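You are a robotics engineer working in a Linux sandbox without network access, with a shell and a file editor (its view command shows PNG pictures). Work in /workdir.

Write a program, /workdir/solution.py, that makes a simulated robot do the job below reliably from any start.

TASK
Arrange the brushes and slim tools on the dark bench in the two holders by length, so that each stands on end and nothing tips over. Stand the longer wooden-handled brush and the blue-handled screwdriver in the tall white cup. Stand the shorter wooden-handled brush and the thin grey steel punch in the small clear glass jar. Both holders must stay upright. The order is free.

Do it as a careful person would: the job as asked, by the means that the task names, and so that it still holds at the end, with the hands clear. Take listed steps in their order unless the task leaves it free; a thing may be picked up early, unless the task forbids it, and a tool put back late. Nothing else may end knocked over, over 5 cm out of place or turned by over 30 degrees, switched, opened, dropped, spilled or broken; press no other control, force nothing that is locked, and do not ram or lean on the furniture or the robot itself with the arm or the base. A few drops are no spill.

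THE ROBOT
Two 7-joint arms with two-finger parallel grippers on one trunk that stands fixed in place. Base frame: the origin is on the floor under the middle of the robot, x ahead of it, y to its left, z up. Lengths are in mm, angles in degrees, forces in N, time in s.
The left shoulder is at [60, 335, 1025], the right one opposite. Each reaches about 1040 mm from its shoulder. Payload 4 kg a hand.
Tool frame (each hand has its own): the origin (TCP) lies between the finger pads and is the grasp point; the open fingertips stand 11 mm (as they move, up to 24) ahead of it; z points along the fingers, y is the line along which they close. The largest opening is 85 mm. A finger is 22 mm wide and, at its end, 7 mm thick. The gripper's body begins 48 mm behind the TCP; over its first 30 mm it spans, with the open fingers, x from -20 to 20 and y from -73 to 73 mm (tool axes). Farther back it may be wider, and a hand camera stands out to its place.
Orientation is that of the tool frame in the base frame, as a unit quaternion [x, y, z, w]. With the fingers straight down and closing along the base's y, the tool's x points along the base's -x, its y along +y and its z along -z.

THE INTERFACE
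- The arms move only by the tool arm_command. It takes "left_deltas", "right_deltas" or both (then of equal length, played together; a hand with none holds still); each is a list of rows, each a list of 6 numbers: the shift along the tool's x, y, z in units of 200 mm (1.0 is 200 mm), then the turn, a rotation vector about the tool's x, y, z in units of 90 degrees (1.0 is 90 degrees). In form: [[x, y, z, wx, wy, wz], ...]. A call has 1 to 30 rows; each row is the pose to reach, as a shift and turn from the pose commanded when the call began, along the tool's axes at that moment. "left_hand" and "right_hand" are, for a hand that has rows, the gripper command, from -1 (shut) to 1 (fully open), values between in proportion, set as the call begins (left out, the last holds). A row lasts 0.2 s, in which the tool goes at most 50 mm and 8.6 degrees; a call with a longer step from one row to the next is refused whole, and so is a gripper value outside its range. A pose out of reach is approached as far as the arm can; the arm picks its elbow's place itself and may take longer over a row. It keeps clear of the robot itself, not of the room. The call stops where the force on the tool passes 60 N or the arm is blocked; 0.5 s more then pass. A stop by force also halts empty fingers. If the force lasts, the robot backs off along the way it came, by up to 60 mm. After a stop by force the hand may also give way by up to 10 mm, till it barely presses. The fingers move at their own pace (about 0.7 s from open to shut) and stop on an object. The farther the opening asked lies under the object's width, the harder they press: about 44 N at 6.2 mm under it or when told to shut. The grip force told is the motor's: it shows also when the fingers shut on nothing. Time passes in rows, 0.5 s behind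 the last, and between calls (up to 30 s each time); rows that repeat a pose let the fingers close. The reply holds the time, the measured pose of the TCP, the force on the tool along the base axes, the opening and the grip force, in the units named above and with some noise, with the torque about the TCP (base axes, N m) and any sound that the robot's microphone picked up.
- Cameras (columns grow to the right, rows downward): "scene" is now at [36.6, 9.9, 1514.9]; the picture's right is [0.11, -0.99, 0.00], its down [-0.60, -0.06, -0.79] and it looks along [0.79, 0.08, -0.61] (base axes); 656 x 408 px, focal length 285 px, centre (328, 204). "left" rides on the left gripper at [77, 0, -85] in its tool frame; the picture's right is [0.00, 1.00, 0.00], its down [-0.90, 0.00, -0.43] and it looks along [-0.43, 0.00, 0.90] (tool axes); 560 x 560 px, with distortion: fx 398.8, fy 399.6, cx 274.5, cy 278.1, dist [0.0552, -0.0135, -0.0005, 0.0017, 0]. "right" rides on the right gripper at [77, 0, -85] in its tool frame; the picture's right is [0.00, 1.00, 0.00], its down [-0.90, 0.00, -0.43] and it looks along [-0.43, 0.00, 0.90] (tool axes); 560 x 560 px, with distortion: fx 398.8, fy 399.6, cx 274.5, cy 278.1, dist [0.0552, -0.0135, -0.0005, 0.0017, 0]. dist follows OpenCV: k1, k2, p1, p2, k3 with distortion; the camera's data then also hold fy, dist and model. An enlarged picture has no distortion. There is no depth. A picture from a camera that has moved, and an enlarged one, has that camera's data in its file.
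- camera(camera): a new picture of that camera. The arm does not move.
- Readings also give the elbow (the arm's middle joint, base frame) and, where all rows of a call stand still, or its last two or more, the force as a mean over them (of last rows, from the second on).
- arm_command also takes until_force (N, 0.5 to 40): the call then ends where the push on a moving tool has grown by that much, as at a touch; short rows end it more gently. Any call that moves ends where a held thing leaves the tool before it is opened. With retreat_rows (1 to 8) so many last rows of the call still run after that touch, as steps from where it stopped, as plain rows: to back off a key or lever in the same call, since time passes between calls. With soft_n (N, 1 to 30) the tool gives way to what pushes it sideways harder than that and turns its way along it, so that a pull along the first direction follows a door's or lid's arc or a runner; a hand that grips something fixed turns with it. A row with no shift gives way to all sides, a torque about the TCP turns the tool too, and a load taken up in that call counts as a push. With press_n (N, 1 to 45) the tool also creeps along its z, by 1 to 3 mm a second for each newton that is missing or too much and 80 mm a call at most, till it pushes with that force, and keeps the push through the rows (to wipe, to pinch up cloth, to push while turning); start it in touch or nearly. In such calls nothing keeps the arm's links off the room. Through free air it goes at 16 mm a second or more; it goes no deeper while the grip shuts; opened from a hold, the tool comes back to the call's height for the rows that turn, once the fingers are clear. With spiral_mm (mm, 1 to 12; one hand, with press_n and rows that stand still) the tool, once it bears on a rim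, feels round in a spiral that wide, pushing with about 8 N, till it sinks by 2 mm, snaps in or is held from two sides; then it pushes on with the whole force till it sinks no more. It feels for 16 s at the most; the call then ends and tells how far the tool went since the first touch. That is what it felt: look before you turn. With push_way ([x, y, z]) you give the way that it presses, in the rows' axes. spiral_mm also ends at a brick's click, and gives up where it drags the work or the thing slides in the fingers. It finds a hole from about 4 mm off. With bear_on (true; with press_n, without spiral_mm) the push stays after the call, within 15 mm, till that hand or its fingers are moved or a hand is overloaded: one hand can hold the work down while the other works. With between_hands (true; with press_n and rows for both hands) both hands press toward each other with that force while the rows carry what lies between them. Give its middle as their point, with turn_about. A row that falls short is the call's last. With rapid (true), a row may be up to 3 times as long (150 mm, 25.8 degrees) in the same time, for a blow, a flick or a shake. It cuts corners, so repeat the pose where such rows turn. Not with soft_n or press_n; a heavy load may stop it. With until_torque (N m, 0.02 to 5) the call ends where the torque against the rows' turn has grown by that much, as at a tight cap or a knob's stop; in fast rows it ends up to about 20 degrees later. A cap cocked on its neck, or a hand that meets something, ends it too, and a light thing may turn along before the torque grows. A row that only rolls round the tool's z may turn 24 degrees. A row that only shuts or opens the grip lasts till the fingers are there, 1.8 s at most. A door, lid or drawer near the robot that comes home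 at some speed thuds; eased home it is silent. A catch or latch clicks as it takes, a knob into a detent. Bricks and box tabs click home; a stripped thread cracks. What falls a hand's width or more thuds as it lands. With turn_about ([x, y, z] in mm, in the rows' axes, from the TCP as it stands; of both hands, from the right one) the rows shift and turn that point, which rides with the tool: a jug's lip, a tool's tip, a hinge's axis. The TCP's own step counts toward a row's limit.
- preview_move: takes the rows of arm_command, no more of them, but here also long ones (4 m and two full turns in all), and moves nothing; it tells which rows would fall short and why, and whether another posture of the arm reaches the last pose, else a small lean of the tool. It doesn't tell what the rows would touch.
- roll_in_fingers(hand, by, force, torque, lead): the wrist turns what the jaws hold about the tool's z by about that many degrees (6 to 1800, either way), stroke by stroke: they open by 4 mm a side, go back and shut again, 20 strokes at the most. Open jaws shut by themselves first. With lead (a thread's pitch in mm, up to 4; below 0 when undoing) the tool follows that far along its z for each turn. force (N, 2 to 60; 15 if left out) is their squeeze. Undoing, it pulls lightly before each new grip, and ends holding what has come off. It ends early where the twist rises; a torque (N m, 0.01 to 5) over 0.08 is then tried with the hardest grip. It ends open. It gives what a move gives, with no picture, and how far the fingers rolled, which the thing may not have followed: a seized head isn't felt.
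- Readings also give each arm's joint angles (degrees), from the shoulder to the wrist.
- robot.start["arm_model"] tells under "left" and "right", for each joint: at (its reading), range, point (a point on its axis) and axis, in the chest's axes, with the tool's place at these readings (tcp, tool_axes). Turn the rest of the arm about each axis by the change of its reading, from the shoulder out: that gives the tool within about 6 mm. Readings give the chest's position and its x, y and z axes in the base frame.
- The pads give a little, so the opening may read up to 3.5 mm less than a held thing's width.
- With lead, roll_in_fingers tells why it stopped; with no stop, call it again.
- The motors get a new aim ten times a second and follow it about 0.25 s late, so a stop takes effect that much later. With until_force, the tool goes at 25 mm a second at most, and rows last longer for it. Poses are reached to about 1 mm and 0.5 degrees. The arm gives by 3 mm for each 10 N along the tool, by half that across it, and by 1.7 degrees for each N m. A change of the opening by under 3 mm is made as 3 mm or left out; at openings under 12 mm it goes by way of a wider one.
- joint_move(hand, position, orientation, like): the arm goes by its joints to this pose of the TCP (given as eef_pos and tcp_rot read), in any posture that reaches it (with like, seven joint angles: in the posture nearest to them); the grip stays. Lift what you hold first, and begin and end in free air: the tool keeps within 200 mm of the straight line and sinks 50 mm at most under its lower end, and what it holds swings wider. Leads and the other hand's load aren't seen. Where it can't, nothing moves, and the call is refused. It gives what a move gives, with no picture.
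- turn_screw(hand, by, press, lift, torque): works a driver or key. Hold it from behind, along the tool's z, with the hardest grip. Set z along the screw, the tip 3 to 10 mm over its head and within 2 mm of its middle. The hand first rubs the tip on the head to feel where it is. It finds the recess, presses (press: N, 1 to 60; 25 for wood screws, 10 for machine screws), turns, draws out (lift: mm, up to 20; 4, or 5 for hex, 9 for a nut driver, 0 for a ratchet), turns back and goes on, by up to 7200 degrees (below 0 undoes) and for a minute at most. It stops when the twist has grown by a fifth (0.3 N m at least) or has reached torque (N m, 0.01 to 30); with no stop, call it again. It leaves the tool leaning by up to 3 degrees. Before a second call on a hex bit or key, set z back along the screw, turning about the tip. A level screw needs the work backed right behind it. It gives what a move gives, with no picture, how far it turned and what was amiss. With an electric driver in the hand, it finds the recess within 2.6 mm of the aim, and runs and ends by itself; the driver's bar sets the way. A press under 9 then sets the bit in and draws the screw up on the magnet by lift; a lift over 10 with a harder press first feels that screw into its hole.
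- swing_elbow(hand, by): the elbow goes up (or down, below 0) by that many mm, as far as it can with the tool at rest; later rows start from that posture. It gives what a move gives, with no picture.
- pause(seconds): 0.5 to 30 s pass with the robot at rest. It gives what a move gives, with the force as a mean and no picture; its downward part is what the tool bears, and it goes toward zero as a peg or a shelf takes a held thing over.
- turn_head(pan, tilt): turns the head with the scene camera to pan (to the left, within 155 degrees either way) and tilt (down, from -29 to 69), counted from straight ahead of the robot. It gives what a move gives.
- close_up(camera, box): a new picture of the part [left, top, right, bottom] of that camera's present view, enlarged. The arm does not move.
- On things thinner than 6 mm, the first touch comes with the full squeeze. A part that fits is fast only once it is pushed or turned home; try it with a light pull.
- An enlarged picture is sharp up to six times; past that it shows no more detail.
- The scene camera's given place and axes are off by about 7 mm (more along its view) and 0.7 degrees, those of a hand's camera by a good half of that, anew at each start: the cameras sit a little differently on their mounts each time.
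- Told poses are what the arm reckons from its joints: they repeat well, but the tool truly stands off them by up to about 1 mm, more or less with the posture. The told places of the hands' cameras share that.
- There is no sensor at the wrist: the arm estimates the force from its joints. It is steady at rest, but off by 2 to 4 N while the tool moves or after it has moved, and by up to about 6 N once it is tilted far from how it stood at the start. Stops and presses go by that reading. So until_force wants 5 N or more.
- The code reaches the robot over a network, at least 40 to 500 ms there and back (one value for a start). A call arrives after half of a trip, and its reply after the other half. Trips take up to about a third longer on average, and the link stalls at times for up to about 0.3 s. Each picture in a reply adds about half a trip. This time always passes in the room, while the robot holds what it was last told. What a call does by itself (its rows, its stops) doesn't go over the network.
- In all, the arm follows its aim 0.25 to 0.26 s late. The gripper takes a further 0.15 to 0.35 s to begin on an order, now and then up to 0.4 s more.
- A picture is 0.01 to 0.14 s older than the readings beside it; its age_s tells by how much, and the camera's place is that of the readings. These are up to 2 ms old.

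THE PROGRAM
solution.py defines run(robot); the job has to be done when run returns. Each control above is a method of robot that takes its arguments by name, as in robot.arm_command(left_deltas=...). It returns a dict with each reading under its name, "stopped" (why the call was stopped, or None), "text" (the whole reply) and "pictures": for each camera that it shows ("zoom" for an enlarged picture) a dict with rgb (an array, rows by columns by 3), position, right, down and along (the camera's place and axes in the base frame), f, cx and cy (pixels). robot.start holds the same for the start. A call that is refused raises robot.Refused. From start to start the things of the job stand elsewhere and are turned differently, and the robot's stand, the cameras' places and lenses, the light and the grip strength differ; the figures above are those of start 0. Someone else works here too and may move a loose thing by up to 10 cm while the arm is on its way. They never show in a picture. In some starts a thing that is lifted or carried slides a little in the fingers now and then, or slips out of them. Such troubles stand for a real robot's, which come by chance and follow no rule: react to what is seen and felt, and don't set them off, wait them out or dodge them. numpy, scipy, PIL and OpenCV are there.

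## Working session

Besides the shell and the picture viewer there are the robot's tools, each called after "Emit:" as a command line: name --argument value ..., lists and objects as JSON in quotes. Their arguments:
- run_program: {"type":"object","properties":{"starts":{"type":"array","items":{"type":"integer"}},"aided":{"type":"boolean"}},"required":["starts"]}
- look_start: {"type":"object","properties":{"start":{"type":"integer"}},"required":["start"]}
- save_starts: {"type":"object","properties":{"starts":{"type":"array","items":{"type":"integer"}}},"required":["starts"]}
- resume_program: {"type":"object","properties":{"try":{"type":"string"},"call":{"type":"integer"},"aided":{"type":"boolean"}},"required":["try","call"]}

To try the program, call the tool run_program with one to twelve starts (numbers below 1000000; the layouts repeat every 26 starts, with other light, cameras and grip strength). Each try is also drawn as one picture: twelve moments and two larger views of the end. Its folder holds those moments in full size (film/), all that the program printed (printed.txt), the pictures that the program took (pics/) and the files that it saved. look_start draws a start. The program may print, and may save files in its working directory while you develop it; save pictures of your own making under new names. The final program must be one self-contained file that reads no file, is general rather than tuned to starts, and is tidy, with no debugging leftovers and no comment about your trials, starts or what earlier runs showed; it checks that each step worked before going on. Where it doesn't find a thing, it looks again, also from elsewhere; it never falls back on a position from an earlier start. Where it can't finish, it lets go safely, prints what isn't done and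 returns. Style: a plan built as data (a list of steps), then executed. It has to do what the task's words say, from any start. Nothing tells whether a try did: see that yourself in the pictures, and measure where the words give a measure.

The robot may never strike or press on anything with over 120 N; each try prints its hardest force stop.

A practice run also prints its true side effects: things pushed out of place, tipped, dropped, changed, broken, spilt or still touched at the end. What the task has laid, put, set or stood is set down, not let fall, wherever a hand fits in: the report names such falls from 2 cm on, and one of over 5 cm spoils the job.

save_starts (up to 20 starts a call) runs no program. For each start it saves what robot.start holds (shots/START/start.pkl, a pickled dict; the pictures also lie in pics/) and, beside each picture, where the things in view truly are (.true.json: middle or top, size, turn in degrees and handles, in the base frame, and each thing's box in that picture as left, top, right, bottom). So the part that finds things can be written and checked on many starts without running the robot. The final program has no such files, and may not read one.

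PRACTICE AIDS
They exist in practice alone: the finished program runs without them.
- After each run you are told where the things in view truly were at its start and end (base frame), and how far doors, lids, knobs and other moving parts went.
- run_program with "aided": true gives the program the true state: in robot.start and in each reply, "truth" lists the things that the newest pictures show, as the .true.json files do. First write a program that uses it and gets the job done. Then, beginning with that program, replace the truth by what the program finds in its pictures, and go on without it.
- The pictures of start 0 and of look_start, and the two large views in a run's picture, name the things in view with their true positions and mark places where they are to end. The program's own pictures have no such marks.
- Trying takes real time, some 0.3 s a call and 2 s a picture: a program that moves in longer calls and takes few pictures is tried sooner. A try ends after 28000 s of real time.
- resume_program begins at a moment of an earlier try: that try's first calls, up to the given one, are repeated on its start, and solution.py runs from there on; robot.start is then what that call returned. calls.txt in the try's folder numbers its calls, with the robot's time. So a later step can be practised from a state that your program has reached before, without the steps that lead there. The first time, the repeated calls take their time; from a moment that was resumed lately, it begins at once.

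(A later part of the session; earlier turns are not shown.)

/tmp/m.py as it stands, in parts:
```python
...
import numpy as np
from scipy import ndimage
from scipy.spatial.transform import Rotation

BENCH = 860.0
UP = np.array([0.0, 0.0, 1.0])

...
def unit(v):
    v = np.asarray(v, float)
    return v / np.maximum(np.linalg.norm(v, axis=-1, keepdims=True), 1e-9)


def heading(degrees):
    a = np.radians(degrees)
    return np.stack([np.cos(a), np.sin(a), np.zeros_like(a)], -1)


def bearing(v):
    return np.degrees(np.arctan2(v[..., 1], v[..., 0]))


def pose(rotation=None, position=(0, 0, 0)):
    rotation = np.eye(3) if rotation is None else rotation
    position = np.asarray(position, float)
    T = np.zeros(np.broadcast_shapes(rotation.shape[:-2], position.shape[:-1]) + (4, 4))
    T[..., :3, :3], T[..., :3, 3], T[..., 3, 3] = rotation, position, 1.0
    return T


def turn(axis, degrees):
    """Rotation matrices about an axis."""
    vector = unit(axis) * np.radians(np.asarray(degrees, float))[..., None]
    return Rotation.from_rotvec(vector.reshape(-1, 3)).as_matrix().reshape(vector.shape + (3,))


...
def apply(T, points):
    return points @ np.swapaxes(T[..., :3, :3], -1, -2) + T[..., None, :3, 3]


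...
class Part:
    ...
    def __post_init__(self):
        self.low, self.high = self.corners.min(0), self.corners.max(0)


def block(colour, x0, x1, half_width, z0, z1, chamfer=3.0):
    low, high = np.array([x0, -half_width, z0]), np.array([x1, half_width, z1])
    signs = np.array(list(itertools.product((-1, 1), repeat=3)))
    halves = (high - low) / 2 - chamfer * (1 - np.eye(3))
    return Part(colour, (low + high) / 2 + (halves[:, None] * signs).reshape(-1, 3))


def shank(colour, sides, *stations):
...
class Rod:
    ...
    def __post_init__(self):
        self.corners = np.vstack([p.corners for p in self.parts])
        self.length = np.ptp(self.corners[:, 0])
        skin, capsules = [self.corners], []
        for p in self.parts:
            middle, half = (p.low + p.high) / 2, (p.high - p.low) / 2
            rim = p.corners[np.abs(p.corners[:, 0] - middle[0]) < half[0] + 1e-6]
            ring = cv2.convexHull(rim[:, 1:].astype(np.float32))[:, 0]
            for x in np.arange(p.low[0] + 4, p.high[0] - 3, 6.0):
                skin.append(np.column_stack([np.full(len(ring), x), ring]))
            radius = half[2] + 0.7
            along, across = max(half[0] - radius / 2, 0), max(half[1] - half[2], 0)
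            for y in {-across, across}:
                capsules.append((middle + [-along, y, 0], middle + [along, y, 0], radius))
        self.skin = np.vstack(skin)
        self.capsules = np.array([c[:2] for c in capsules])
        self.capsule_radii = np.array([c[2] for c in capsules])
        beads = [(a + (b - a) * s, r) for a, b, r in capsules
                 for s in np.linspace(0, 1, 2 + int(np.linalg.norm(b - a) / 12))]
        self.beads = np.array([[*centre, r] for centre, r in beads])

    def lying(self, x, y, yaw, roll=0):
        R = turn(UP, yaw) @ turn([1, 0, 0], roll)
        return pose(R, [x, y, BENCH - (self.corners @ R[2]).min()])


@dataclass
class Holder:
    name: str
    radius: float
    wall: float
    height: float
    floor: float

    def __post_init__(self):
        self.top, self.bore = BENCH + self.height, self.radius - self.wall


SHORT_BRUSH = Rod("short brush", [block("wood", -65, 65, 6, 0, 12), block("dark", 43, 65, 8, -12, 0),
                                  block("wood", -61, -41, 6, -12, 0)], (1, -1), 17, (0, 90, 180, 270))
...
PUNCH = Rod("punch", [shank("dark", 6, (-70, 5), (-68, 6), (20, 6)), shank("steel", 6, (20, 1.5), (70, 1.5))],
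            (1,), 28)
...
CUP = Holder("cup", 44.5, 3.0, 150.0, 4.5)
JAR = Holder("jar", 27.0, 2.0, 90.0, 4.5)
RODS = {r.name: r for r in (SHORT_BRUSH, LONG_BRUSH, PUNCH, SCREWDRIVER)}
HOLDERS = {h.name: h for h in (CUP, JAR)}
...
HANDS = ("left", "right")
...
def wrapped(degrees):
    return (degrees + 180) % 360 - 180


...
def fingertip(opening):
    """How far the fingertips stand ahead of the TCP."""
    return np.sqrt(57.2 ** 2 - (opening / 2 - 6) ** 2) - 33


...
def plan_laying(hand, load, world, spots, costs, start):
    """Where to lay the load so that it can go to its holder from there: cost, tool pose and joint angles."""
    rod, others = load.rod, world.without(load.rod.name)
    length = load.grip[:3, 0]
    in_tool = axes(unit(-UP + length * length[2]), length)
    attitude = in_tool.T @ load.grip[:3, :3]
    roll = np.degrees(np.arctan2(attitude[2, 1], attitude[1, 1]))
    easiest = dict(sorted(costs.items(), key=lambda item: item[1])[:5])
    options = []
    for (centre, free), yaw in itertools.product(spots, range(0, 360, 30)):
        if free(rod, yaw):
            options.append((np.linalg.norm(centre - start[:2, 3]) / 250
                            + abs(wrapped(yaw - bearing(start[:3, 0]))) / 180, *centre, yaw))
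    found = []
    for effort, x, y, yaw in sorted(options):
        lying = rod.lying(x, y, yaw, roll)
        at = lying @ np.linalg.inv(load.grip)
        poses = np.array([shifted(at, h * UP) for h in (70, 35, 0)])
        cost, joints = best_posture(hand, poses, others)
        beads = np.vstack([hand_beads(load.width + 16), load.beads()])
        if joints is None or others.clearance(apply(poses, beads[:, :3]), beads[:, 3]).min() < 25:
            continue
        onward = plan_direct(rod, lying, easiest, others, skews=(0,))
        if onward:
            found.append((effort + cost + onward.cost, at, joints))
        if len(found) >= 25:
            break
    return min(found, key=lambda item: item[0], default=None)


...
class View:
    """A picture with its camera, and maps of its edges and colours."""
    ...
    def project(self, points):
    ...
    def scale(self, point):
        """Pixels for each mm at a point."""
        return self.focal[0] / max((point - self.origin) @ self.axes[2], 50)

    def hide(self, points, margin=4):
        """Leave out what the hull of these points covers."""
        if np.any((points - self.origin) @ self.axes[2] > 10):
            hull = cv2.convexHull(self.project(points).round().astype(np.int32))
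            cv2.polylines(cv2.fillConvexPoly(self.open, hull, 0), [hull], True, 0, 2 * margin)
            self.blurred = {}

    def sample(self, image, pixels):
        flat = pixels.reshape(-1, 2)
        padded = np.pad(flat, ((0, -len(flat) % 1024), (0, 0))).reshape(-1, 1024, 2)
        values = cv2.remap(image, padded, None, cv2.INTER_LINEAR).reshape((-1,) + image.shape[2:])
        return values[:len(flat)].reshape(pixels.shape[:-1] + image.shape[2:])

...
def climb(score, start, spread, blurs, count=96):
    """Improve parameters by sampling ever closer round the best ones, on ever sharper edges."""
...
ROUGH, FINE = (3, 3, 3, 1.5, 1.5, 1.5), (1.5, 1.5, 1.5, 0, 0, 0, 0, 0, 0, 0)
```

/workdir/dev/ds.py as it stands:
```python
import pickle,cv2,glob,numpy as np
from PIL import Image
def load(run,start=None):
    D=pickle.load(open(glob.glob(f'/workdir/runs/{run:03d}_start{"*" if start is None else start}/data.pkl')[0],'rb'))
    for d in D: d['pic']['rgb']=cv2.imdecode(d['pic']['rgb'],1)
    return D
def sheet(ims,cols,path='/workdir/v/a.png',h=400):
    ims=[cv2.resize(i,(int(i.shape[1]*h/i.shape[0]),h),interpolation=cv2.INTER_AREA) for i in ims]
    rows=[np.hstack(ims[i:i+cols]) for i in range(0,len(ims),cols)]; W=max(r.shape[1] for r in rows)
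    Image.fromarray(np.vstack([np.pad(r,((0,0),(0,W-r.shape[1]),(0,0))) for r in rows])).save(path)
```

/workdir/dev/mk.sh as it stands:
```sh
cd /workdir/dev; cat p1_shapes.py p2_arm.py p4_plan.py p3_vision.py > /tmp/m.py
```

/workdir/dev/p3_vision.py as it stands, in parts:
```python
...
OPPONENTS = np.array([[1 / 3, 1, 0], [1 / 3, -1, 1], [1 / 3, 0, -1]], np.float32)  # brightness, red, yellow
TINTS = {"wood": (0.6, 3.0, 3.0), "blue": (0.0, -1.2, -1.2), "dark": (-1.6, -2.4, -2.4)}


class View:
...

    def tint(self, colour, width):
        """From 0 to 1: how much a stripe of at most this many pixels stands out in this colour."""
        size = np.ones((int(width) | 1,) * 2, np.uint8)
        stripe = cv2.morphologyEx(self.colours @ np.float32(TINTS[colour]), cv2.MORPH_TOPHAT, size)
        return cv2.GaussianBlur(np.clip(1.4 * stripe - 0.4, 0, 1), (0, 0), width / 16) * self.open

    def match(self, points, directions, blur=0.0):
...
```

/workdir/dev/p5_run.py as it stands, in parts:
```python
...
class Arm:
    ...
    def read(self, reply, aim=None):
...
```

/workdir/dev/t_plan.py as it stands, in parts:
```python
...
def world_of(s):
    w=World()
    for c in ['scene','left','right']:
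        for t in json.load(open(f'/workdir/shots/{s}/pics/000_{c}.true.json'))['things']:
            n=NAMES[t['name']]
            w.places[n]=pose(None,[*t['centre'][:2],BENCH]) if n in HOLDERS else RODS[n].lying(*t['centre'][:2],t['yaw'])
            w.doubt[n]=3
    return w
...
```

```bash
cd /workdir/dev && python3 - <<'E'
s=open('p1_shapes.py').read()
s=s.replace("from scipy import ndimage\n","from scipy.spatial import ConvexHull\n")
s=s.replace('''        self.low, self.high = self.corners.min(0), self.corners.max(0)
''','''        self.low, self.high = self.corners.min(0), self.corners.max(0)
        self.faces = ConvexHull(self.corners).equations

    def hides(self, eye, points, margin):
        """Whether this piece, grown by the margin, lies between the eye and each point."""
        start = self.faces[:, :3] @ eye + self.faces[:, 3] - margin
        slope = (points - eye) @ self.faces[:, :3].T
        crossing = -start / np.where(slope == 0, 1e-9, slope)
        return np.where(slope < 0, crossing, 0).max(1) < np.where(slope >= 0, crossing, 1).min(1).clip(max=1)
''')
s=s.replace('''        self.beads = np.array([[*centre, r] for centre, r in beads])

    def lying(self, x, y, yaw, roll=0):
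        R = turn(UP, yaw) @ turn([1, 0, 0], roll)
        return pose(R, [x, y, BENCH - (self.corners @ R[2]).min()])
''','''        self.beads = np.array([[*centre, r] for centre, r in beads])
        body, xs = self.parts[0], np.arange(-self.length / 2 - 15, self.length / 2 + 16, 7.0)
        self.colour, self.width = body.colour, np.ptp(self.corners[:, 1:], axis=0).max()
        self.stations = np.outer(xs, [1, 0, 0]) + [0, 0, (body.low[2] + body.high[2]) / 2]
        painted = np.any([(p.low[0] < xs) & (xs < p.high[0]) for p in self.parts if p.colour == self.colour], 0)
        self.paint = np.where(painted, 1 / painted.sum(), -0.6 / (~painted).sum())

    def resting(self, R, point, height):
        """The pose with this rotation and middle, raised or lowered till its lowest corner is at this height."""
        return pose(R, point * [1, 1, 0] + UP * (height - (R[..., 2, :] @ self.corners.T).min(-1))[..., None])

    def lying(self, numbers):
        """Poses on the bench from x, y, yaw and roll."""
        numbers = np.asarray(numbers, float)
        return self.resting(turn(UP, numbers[..., 2]) @ turn(ALONG, numbers[..., 3]), numbers[..., :3], BENCH)
''')
s=s.replace("UP = np.array([0.0, 0.0, 1.0])","ALONG, ACROSS, UP = np.eye(3)")
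s=s.replace('''        self.top, self.bore = BENCH + self.height, self.radius - self.wall
''','''        self.top, self.bore = BENCH + self.height, self.radius - self.wall
        ring = self.radius * heading(np.arange(0, 360, 20))
        self.corners = np.vstack([ring, ring + UP * self.height])
''')
open('p1_shapes.py','w').write(s)
s=open('p4_plan.py').read()
s=s.replace("rod.lying(x, y, yaw, roll)","rod.lying([x, y, yaw, roll])")
open('p4_plan.py','w').write(s)
s=open('t_plan.py').read()
s=s.replace("lying(*t['centre'][:2],t['yaw'])","lying([*t['centre'][:2],t['yaw'],0])")
open('t_plan.py','w').write(s)
E
cat >> p3_vision.py <<'E'


def grid(centre, reach, step):
    """Points of a square grid within a circle."""
    line = np.arange(-(reach // step), reach // step + 1) * step
    points = np.stack(np.meshgrid(line, line), -1).reshape(-1, 2)
    return centre[:2] + points[np.linalg.norm(points, axis=1) <= reach]


def distinct(guesses, scores, spread, count):
    """The best guesses that differ from each other by more than the spread."""
    guesses, picked = guesses[np.argsort(-scores)[:4000]], []
    while len(guesses) and len(picked) < count:
        picked.append(guesses[0])
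        guesses = guesses[np.any(np.abs(guesses - guesses[0]) > spread, axis=1)]
    return picked


def outline(view, rod, T):
    """Points and directions, in the thing's frame, of the outlines of its pieces where they are to be seen."""
    eye, samples = apply(np.linalg.inv(T), view.origin[None])[0], []
    for part in rod.parts:
        pixels = view.project(apply(T, part.corners))
        hull = cv2.convexHull(pixels, returnPoints=False)[:, 0]
        lines = np.array([[*(a + share * (b - a)), *unit(b - a)] for i, j in zip(hull, np.roll(hull, 1))
                          for a, b in [part.corners[[i, j]]]
                          for share in np.linspace(0, 1, 1 + int(1.3 * np.linalg.norm(pixels[i] - pixels[j]) ** 0.5))[1:-1]]
                         ).reshape(-1, 6)
        for other in rod.parts:
            if other is not part:
                lines = lines[~other.hides(eye, lines[:, :3], 0.4 if other.colour == part.colour else -0.4)]
        samples.append(lines)
    return np.hsplit(np.vstack(samples), 2)


def refine(view, rod, place, start, spread, blurs, doubt=np.inf):
    """Fit a thing's outline to the edges; place turns numbers into poses. Gives the match and the numbers."""
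    points, directions = outline(view, rod, place(start))
    if not len(points):
        return 0.0, start

    def score(numbers, blur):
        T = place(numbers)
        match = view.match(apply(T, points), directions @ np.swapaxes(T[..., :3, :3], -1, -2), blur)
        return match - 0.02 * np.sum((numbers / doubt) ** 2, -1) / (1 + blur)

    best = climb(score, start, spread, blurs)
    return score(best, 0), best


def search(view, rod, place, guesses, spread, tries, variants=lambda numbers: [(numbers, 0)]):
    """Pick guesses by colour, then fit them to the edges. Gives the best one's quality and pose."""
    tint = view.tint(rod.colour, 1.7 * rod.width * view.scale(place(guesses[len(guesses) // 2])[:3, 3]) + 4)

    def painted(numbers):
        return view.sample(tint, view.project(apply(place(numbers), rod.stations))) @ rod.paint

    def quality(match, numbers, handicap):
        return match * np.clip(0.3 + painted(numbers), 0.3, 1) - handicap, numbers, handicap

    scores = np.concatenate([painted(some) for some in np.array_split(guesses, 1 + len(guesses) // 20000)])
    fits = [quality(*refine(view, rod, place, numbers, spread, ROUGH), handicap)
            for guess in distinct(guesses, scores, 2.5 * spread, tries) for numbers, handicap in variants(guess)]
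    fits = [quality(*refine(view, rod, place, numbers, spread / 2, FINE), handicap)
            for _, numbers, handicap in sorted(fits, key=lambda fit: -fit[0])[:5]]
    best = max(fits, key=lambda fit: fit[0])
    return best[0], place(best[1])


def match_lying(view, rod, spots):
    """The best pose of a thing that lies on the bench with a point of its body over one of the spots."""
    anchor = rod.stations[rod.paint > 0][np.sum(rod.paint > 0) // 2]
    points = np.pad(spots, ((0, 0), (0, 1))) + UP * (rod.lying([0, 0, 0, 0])[2, 3] + anchor[2])
    tint = view.sample(view.tint(rod.colour, 1.7 * rod.width * view.scale(points.mean(0)) + 4), view.project(points))
    points = points[np.argsort(-tint)[:min(1200, np.sum(tint > 0.15))]]
    if not len(points):
        return 0.0, None
    yaws = np.tile(np.arange(0, 180, 5.0), len(points))
    middles = np.repeat(points, 36, axis=0) - anchor[0] * heading(yaws)
    guesses = np.column_stack([middles[:, :2], yaws, 0 * yaws])

    def variants(numbers):
        flipped = numbers + [*(2 * anchor[0] * heading(numbers[2])[:2]), 180, 0]
        return [(n + [0, 0, 0, roll], 0.04 * (roll > 0)) for n in (numbers, flipped) for roll in rod.rolls]

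    return search(view, rod, rod.lying, guesses, np.array([4, 4, 3, 1e-3]), 16 // len(rod.rolls) ** 1.5 + 1, variants)


def holder_outline(view, holder, spots):
    """Points and directions on the rim, the sides and the base of a holder that stands on each spot."""
    base = np.pad(spots, [(0, 0)] * (spots.ndim - 1) + [(0, 1)]) + UP * BENCH
    away = view.origin - base
    facing, distance = bearing(away)[..., None], np.linalg.norm(away[..., :2], axis=-1, keepdims=True)
    side = np.degrees(np.arccos(np.minimum(holder.radius / distance, 0.9)))
    circle, arc, heights = np.arange(0, 360, 12.0), np.linspace(-0.8, 0.8, 10), np.linspace(0.1, 0.9, 10)
    lines = [(facing + circle, holder.radius, holder.height, True), (facing + circle + 6, holder.bore, holder.height, True),
             (facing + side * arc, holder.radius, 0, True)]
    lines += [(facing + sign * side + 0 * heights, holder.radius, holder.height * heights[:, None], False) for sign in (1, -1)]
    points = [base[..., None, :] + radius * heading(angles) + UP * height for angles, radius, height, _ in lines]
    directions = [heading(angles + 90) * level + UP * (not level) for angles, _, _, level in lines]
    return np.concatenate(points, -2), np.concatenate(directions, -2)


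def match_holder(view, holder, spots):
    """The best pose of a holder that stands upright on one of the spots."""
    def score(numbers, blur):
        return view.match(*holder_outline(view, holder, numbers), blur)

    scores = np.concatenate([score(some, 1.5) for some in np.array_split(spots, 1 + len(spots) // 5000)])
    fits = [climb(score, spot, [1.5, 1.5], FINE, 32) for spot in distinct(spots, scores, 6, 5)]
    best = max(fits, key=lambda spot: score(spot, 0))
    return score(best, 0), pose(None, [*best, BENCH])


def match_mount(view, tool, opening):
    """How far the hand's camera truly sits from its told place, in the tool frame, going by the pads' edges."""
    edges = [((11, 7.3, -5), (11, 7.3, -36.5)), ((11, 2.1, -5), (11, 2.1, -36.5)), ((11, 2.1, -36.5), (11, 7.3, -36.5)),
             ((-9.9, 0, -5), (-9.9, 0, -36.5)), ((-6, 0, 0), (6, 0, 0)), ((10.3, 1, -1), (10.3, 6, -1))]
    points = np.vstack([np.linspace(a, b, 9)[1:-1] for a, b in edges]) + [0, opening / 2, fingertip(opening)]
    directions = np.repeat([unit(np.subtract(b, a)) for a, b in edges], 7, axis=0)
    points, directions = (np.vstack([v, v * [1, -1, 1]]) for v in (points, directions))

    def score(shifts, blur):
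        return view.match(apply(tool, points - shifts[..., None, :]), directions @ tool[:3, :3].T, blur)

    guesses = np.array(list(itertools.product(np.arange(-10.5, 11, 1.5), repeat=3)))
    best = climb(score, guesses[np.argmax(score(guesses, 3))], [1.2] * 3, FINE)
    return score(best, 0), best


def hide_fingers(view, tool, opening):
    tip, y = fingertip(opening), opening / 2
    finger = np.array([(11, y, tip), (-11, y, tip), (11, y + 14, tip), (-11, y, tip - 40), (19, y + 3, -45),
                       (19, y + 60, -25), (19, y + 40, -70), (-19, y, -70)])
    for side in (1, -1):
        view.hide(apply(tool, finger * [1, side, 1]))
E
cat > tv.py <<'E'
import sys,time; sys.path.insert(0,'/workdir/dev'); sys.path.insert(0,'/tmp')
from ds import *
from m import *
np.set_printoptions(suppress=True,precision=1,linewidth=170)
RUNS=[(9,1)]+[(10,s) for s in (0,4,7,8,10,11)]
def mounts(s):
    st=pickle.load(open(f'/workdir/shots/{s}/start.pkl','rb'))
    return {h:match_mount(View(st['pictures'][h]),pose(Rotation.from_quat(st[h+'_tcp_rot']).as_matrix(),st[h+'_eef_pos']),st[h+'_width'])[1] for h in HANDS}
def view_of(d,M,fingers=True):
    h=d['camera']
    if h=='scene': return View(d['pic'])
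    v=View(d['pic'],d['poses'][h][:3,:3]@M[h])
    if fingers: hide_fingers(v,d['poses'][h],d['widths'][h])
    return v
def draw(v,rgb,items,z=2):
    im=cv2.resize(rgb,None,fx=z,fy=z,interpolation=cv2.INTER_CUBIC); im[cv2.resize(v.open,None,fx=z,fy=z)<.5]//=2
    for name,T in items:
        if T is None: continue
        P=holder_outline(v,HOLDERS[name],T[:2,3])[0] if name in HOLDERS else apply(T,outline(v,RODS[name],T)[0])
        for u in v.project(P): cv2.circle(im,tuple(int(k) for k in (u+.5)*z),1,(255,0,255),-1)
    return im
E
cat > /tmp/t1.py <<'E'
import sys; sys.path.insert(0,'/workdir/dev')
from tv import *
rng=np.random.default_rng(1); E=[]
for run,s in RUNS:
    D=load(run,s); M=mounts(s)
    for i,d in enumerate(D):
        if d['kind']=='lying':
            t=d['truth'][d['name']]; rod=RODS[d['name']]; v=view_of(d,M); t0=time.time()
            q,T=match_lying(v,rod,grid(np.array(t['centre'][:2])+rng.normal(0,15,2),150,3))
            R=d['poses'][d['camera']][:3,:3]; f=unit((R[:,0]+R[:,2]*.3)*[1,1,0]); e=T[:3,3]-t['centre']
            e=np.array([e@f,e@np.cross(UP,f)]); E.append([*e,v.origin[2]])
            print(s,i,d['camera'][0],f"{d['name']:12s} q{q:.2f}",e,'yaw %.1f'%wrapped(bearing(T[:3,0])-t['yaw']),'roll %.0f'%np.degrees(np.arctan2(T[2,1],T[2,2])),'h%.0f'%(v.origin[2]-860),'t%.1f'%(time.time()-t0))
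E=np.array(E); print(E.mean(0),E.std(0))
E
bash mk.sh; python3 /tmp/t1.py
```

```text
1 4 l short brush  q0.70 [2.  1.1] yaw 0.7 roll -0 h270 t0.4
1 5 l short brush  q0.68 [1.8 0.6] yaw 0.7 roll 0 h179 t0.8
1 15 l punch        q0.27 [142.1  40.2] yaw 6.3 roll -0 h268 t0.5
1 16 l punch        q0.29 [112.6  42.1] yaw 15.9 roll -0 h178 t0.5
1 26 r long brush   q0.88 [-0.3  1.6] yaw -179.5 roll 0 h270 t0.6
1 27 r long brush   q0.89 [0.3 1.6] yaw -179.3 roll -0 h179 t0.6
1 37 r screwdriver  q0.69 [-0.1  1.2] yaw 0.8 roll 0 h259 t0.7
1 38 r screwdriver  q0.67 [0.4 0.7] yaw 0.6 roll -0 h169 t1.0
0 4 l short brush  q0.71 [0.8 0.6] yaw -179.8 roll -0 h275 t0.4
0 5 l short brush  q0.68 [0.9 0.1] yaw 0.3 roll 0 h185 t0.5
0 18 l punch        q0.21 [-0.6 -0.3] yaw -0.7 roll -0 h259 t0.4
0 19 l punch        q0.18 [ 0.1 -0.1] yaw -0.3 roll 0 h169 t0.5
0 32 r long brush   q0.89 [ 0.7 -1. ] yaw 179.6 roll 0 h273 t0.5
0 33 r long brush   q0.88 [ 0.9 -0.7] yaw 179.6 roll 0 h183 t0.7
0 46 l screwdriver  q0.82 [ 0.8 -0.1] yaw -0.7 roll -0 h277 t0.7
0 47 l screwdriver  q0.73 [ 0.6 -0.5] yaw -0.8 roll 0 h187 t0.8
4 4 r short brush  q0.78 [-0.3 -0.6] yaw 0.0 roll -0 h275 t0.4
4 5 r short brush  q0.79 [-0.2 -0.3] yaw -0.0 roll -0 h185 t0.4
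7 4 l short brush  q0.74 [ 1.2 -1.8] yaw 0.4 roll -0 h277 t0.3
7 5 l short brush  q0.69 [ 0.9 -1.3] yaw 0.4 roll -0 h188 t0.4
7 18 l punch        q0.24 [-21.  108.4] yaw -107.9 roll 0 h276 t0.4
7 19 l punch        q0.39 [-10.3 119.5] yaw 71.3 roll -0 h185 t0.5
7 32 l long brush   q0.79 [ 2.7 -0.9] yaw -0.1 roll 0 h277 t0.6
7 33 l long brush   q0.84 [ 2.2 -0.3] yaw -0.1 roll -0 h187 t0.5
7 41 l long brush   q0.80 [2.4 0.3] yaw -180.0 roll -0 h277 t0.5
7 42 l long brush   q0.84 [1.9 0.8] yaw 0.0 roll -0 h187 t0.5
7 55 l screwdriver  q0.73 [ 0.4 -1.2] yaw -0.5 roll -0 h269 t0.7
7 56 l screwdriver  q0.69 [ 0.5 -0.2] yaw 0.1 roll -0 h179 t0.8
8 4 r short brush  q0.75 [0.3 0.1] yaw 0.2 roll 0 h267 t0.3
8 5 r short brush  q0.77 [0.3 0.5] yaw 0.1 roll -0 h177 t0.6
8 18 l punch        q0.21 [0.1 1.3] yaw 0.1 roll -0 h273 t0.4
8 19 l punch        q0.22 [1.  0.4] yaw 0.3 roll -0 h183 t0.4
8 25 r punch        q0.51 [-37.7  81. ] yaw -156.9 roll 0 h255 t0.7
8 26 r punch        q0.33 [-38.8  83.1] yaw -158.1 roll 0 h166 t0.6
8 39 r long brush   q0.87 [0.1 0.3] yaw 0.2 roll -0 h276 t0.5
8 40 r long brush   q0.90 [0.6 0.7] yaw 0.3 roll 0 h186 t0.6
8 53 r screwdriver  q0.78 [-0.1  0. ] yaw -0.0 roll -0 h276 t0.9
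8 54 r screwdriver  q0.73 [0.1 0.9] yaw 0.7 roll -0 h186 t1.1
10 4 l short brush  q0.73 [ 0.8 -0.9] yaw -0.6 roll -0 h273 t0.5
10 5 l short brush  q0.71 [ 0.2 -0.6] yaw -0.5 roll -0 h182 t0.6
10 18 l punch        q0.20 [ 0.6 -1.3] yaw -0.2 roll -0 h255 t0.4
10 19 l punch        q0.23 [ 0.7 -0.9] yaw -0.7 roll 0 h164 t0.6
10 26 l punch        q0.21 [ 0.2 -1.6] yaw 0.0 roll 0 h254 t0.5
10 27 l punch        q0.20 [ 0.4 -1.3] yaw -0.3 roll 0 h164 t0.5
10 40 r long brush   q0.84 [0.5 1.1] yaw 0.5 roll 0 h261 t0.7
10 41 r long brush   q0.73 [0.1 1.2] yaw -179.6 roll 0 h171 t0.7
10 54 l screwdriver  q0.73 [ 0.6 -0.5] yaw 0.1 roll -0 h256 t0.8
10 55 l screwdriver  q0.62 [ 0.3 -0.3] yaw -0.3 roll 0 h166 t1.0
11 4 l short brush  q0.74 [ 0.1 -0.5] yaw -0.3 roll -0 h274 t0.4
11 5 l short brush  q0.79 [ 0.2 -0.3] yaw -0.4 roll -0 h184 t0.5
11 18 l punch        q0.25 [ 156.5 -100.2] yaw 131.6 roll 0 h272 t0.4
11 19 l punch        q0.32 [ 171.3 -138.9] yaw 139.0 roll 0 h183 t0.5
[   9.6    4.5 1083.9] [40.5 37.  45.7]
```

```bash
cd /workdir && cat > /tmp/t2.py <<'E'
import sys; sys.path.insert(0,'/workdir/dev')
from tv import *
ims=[]
for run,s,i in ((9,1,15),(10,7,18),(10,8,25),(10,10,19),(10,11,18)):
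    D=load(run,s); M=mounts(s); d=D[i]; v=view_of(d,M); t=d['truth']['punch']
    q,T=match_lying(v,PUNCH,grid(np.array(t['centre'][:2]),150,3))
    tint=v.tint('dark',1.7*12*v.scale(np.array(t['centre']))+4)
    ims.append([draw(v,d['pic']['rgb'],[('punch',T)],1),np.dstack([(tint*255).astype(np.uint8)]*3),np.dstack([(np.hypot(*v.edges.T).T*255).astype(np.uint8)]*3)])
sheet([r[k] for k in range(3) for r in ims],5,h=390)
E
python3 /tmp/t2.py
```

```text
(no output)
```

View /workdir/v/a.png

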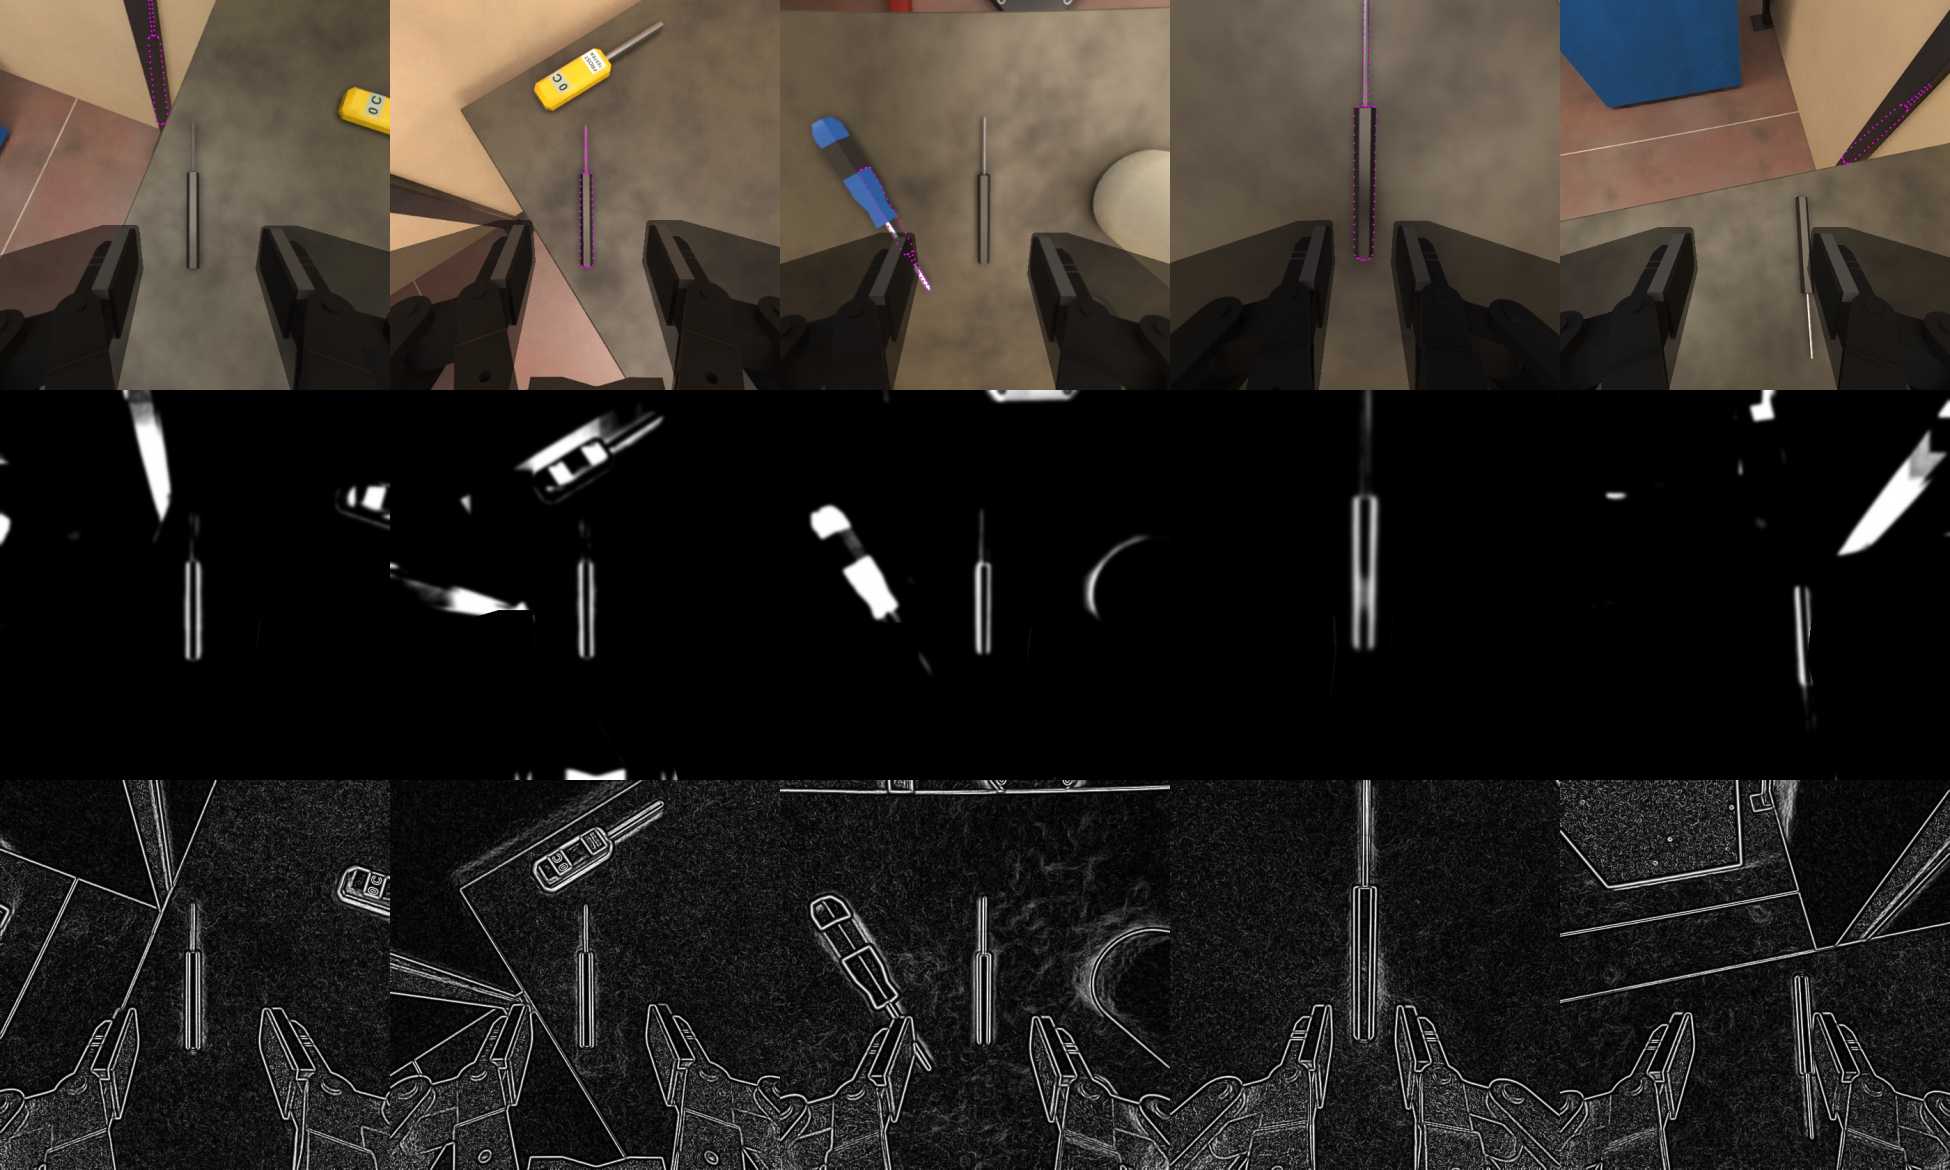

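```bash
cd /workdir/dev && python3 - <<'E'
s=open('p3_vision.py').read()
s=s.replace('''TINTS = {"wood": (0.6, 3.0, 3.0), "blue": (0.0, -1.2, -1.2), "dark": (-1.6, -2.4, -2.4)}
''','''TINTS = {"wood": lambda light, warmth: 0.6 * light + 3.0 * warmth,
         "blue": lambda light, warmth: -1.2 * warmth,
         "dark": lambda light, warmth: -1.8 * light - 2.4 * np.abs(warmth)}
''')
s=s.replace('''    def tint(self, colour, width):
        """From 0 to 1: how much a stripe of at most this many pixels stands out in this colour."""
        size = np.ones((int(width) | 1,) * 2, np.uint8)
        stripe = cv2.morphologyEx(self.colours @ np.float32(TINTS[colour]), cv2.MORPH_TOPHAT, size)
        return cv2.GaussianBlur(np.clip(1.4 * stripe - 0.4, 0, 1), (0, 0), width / 16) * self.open
''','''    def tint(self, rod, near):
        """From 0 to 1: where stripes of a thing's width, at the distance of this point, stand out in its colour."""
        width = rod.width * self.scale(near)
        stripes = TINTS[rod.colour](self.colours[..., 0], self.colours[..., 1] + self.colours[..., 2])
        for operation, size in ((cv2.MORPH_TOPHAT, 1.7 * width + 4), (cv2.MORPH_CLOSE, 0.8 * width * (rod is PUNCH))):
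            stripes = cv2.morphologyEx(stripes, operation, np.ones((int(size) | 1,) * 2))
        return cv2.GaussianBlur(np.clip(1.4 * stripes - 0.4, 0, 1), (0, 0), width / 9) * self.open
''')
s=s.replace("view.tint(rod.colour, 1.7 * rod.width * view.scale(place(guesses[len(guesses) // 2])[:3, 3]) + 4)","view.tint(rod, place(guesses.mean(0))[:3, 3])")
s=s.replace("view.tint(rod.colour, 1.7 * rod.width * view.scale(points.mean(0)) + 4)","view.tint(rod, points.mean(0))")
open('p3_vision.py','w').write(s)
E
bash mk.sh; python3 /tmp/t1.py | grep -E "punch|^\["
cat > /tmp/t3.py <<'E'
import sys; sys.path.insert(0,'/workdir/dev')
from tv import *
rng=np.random.default_rng(1); E=[]
for run,s in RUNS:
    D=load(run,s); M=mounts(s); row=[]
    for i,d in enumerate(D):
        if d['kind']=='holder':
            t=d['truth'][d['name']]; h=HOLDERS[d['name']]; v=view_of(d,M); t0=time.time()
            if d.get('load'):
                for p in RODS[d['load'][0]].parts: v.hide(apply(d['poses'][d['camera']]@d['load'][1],p.corners),8)
            q,T=match_holder(v,h,grid(np.array(t['centre'][:2])+rng.normal(0,15,2),140,2))
            f=unit((T[:3,3]-v.origin)*[1,1,0]); e=T[:3,3]-t['centre']; e=np.array([e@f,e@np.cross(UP,f)]); E.append([*e,h is CUP,bool(d.get('load'))])
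            row.append(f"{i}{d['camera'][0]}{'L' if d.get('load') else ''} {d['name']} {q:.2f} {e[0]:.1f},{e[1]:.1f}")
    print(s,' | '.join(row),'t%.1f'%(time.time()-t0))
E=np.array(E)
for c in (0,1):
  for l in (0,1): k=(E[:,2]==c)&(E[:,3]==l); print(c,l,np.median(E[k,:2],0),E[k,:2].std(0))
E
python3 /tmp/t3.py
```

```text
1 15 l punch        q0.71 [0.8 1.6] yaw -0.0 roll -0 h268 t0.4
1 16 l punch        q0.69 [0.5 1.8] yaw 0.1 roll -0 h178 t0.4
0 18 l punch        q0.68 [-0.7 -0.3] yaw -0.6 roll 0 h259 t0.4
0 19 l punch        q0.57 [-0.6 -0.1] yaw -0.3 roll -0 h169 t0.4
7 18 l punch        q0.73 [ 0.8 -1.4] yaw 0.3 roll -0 h276 t0.4
7 19 l punch        q0.68 [ 0.5 -0.4] yaw 0.3 roll -0 h185 t0.5
8 18 l punch        q0.28 [-0.1  1.2] yaw 0.1 roll -0 h273 t0.4
8 19 l punch        q0.67 [1.  0.4] yaw 0.3 roll -0 h183 t0.5
8 25 r punch        q0.73 [ 1.4 -0.3] yaw 0.0 roll -0 h255 t0.4
8 26 r punch        q0.71 [1.6 0.3] yaw 0.3 roll 0 h166 t0.5
10 18 l punch        q0.64 [ 0.6 -1.3] yaw -0.2 roll 0 h255 t0.4
10 19 l punch        q0.65 [ 0.7 -0.9] yaw -0.7 roll -0 h164 t0.5
10 26 l punch        q0.66 [ 0.2 -1.6] yaw 0.0 roll 0 h254 t0.4
10 27 l punch        q0.62 [ 0.4 -1.3] yaw -0.3 roll 0 h164 t0.5
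11 18 l punch        q0.56 [ 0.  -0.6] yaw 0.3 roll 0 h272 t0.4
11 19 l punch        q0.68 [ 0.4 -0.3] yaw 0.5 roll 0 h183 t0.5
[   0.6   -0.  1083.9] [ 0.7  0.9 45.7]
1 3r jar 0.31 0.1,1.1 | 9lL jar 0.57 2.0,1.9 | 14r jar 0.29 0.5,0.4 | 20lL jar 0.50 1.7,2.0 | 25r cup 0.60 -0.4,1.1 | 31rL cup 0.58 -0.3,1.4 | 36r cup 0.56 -0.4,1.1 | 42rL cup 0.53 -0.1,1.0 | 47r jar 0.22 17.8,2.3 | 48r cup 0.54 -0.8,1.3 t0.3
0 3l jar 0.58 1.1,-0.2 | 10lL jar 0.63 1.0,0.2 | 17l jar 0.50 0.7,0.2 | 24lL jar 0.55 0.5,0.0 | 31l cup 0.62 0.4,0.1 | 38rL cup 0.53 1.2,-0.6 | 45l cup 0.31 0.8,0.4 | 52lL cup 0.53 0.2,-0.5 | 59l jar 0.32 0.6,-0.2 | 60l cup 0.54 0.1,0.1 t0.4
4 3l jar 0.34 1.1,-0.9 | 10rL jar 0.55 -0.5,-0.6 | 17l jar 0.34 0.8,-1.3 t0.3
7 3l jar 0.35 0.4,1.2 | 10lL jar 0.55 0.3,1.3 | 17l jar 0.28 2.1,0.3 | 24lL jar 0.46 0.8,-0.6 | 31l cup 0.30 0.7,0.8 | 40l cup 0.29 1.1,1.9 | 47lL cup 0.42 2.0,-0.2 | 54l cup 0.26 0.7,0.9 | 61lL cup 0.43 0.6,-0.3 | 68l jar 0.23 0.9,0.2 | 69l cup 0.28 0.2,0.3 t0.3
8 3r jar 0.39 0.2,0.2 | 10rL jar 0.54 0.1,0.2 | 17r jar 0.34 0.3,0.0 | 31rL jar 0.48 0.2,0.3 | 38r cup 0.72 0.3,0.3 | 45rL cup 0.70 -0.9,0.6 | 52r cup 0.40 0.3,0.2 | 59rL cup 0.56 -0.5,0.3 | 66r jar 0.38 -0.2,0.7 | 67r cup 0.55 -0.3,0.6 t0.3
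10 3l jar 0.57 1.3,-0.9 | 10lL jar 0.55 2.0,-0.2 | 17l jar 0.50 1.2,0.0 | 25l jar 0.49 1.0,-0.3 | 32lL jar 0.48 2.1,-0.1 | 39r cup 0.60 0.0,1.0 | 46rL cup 0.59 -0.2,1.4 | 53r cup 0.57 0.4,0.8 | 60lL cup 0.42 0.0,-1.3 | 67l jar 0.46 1.4,-0.9 | 68r cup 0.54 0.4,0.9 t0.3
11 3l jar 0.33 1.0,-0.8 | 10lL jar 0.62 0.3,-0.2 | 17l jar 0.45 0.5,-0.7 t0.3
0 0 [0.8 0. ] [3.8 0.8]
0 1 [0.7 0.1] [0.8 0.9]
1 0 [0.3 0.8] [0.5 0.5]
1 1 [-0.  0.] [0.8 0.9]
```

```bash
cd /workdir && cat > /tmp/t2.py <<'E'
import sys; sys.path.insert(0,'/workdir/dev')
from tv import *
ims=[]
for run,s,i in ((9,1,47),(9,1,9),(10,0,59),(10,7,31),(10,8,45)):
    D=load(run,s); M=mounts(s); d=D[i]; v=view_of(d,M,False); t=d['truth'][d['name']]; h=HOLDERS[d['name']]
    q,T=match_holder(v,h,grid(np.array(t['centre'][:2]),4,2))
    u=v.project(T[:3,3]+UP*h.height*.6).astype(int); r=75 if h is JAR else 110; u=np.clip(u,r,560-r)
    ed=np.dstack([(np.hypot(*v.edges.T).T*255).astype(np.uint8)]*3)
    c=lambda im,z=4: im[(u[1]-r)*z:(u[1]+r)*z,(u[0]-r)*z:(u[0]+r)*z]
    ims.append([c(draw(v,d['pic']['rgb'],[],4)),c(draw(v,ed,[(h.name,T)],4))])
sheet([r[k] for k in range(2) for r in ims][:10],5,h=400)
sheet([r[k] for k in range(2) for r in (ims[0],ims[1],ims[4])],3,h=620)
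E
python3 /tmp/t2.py
```

```text
(no output)
```

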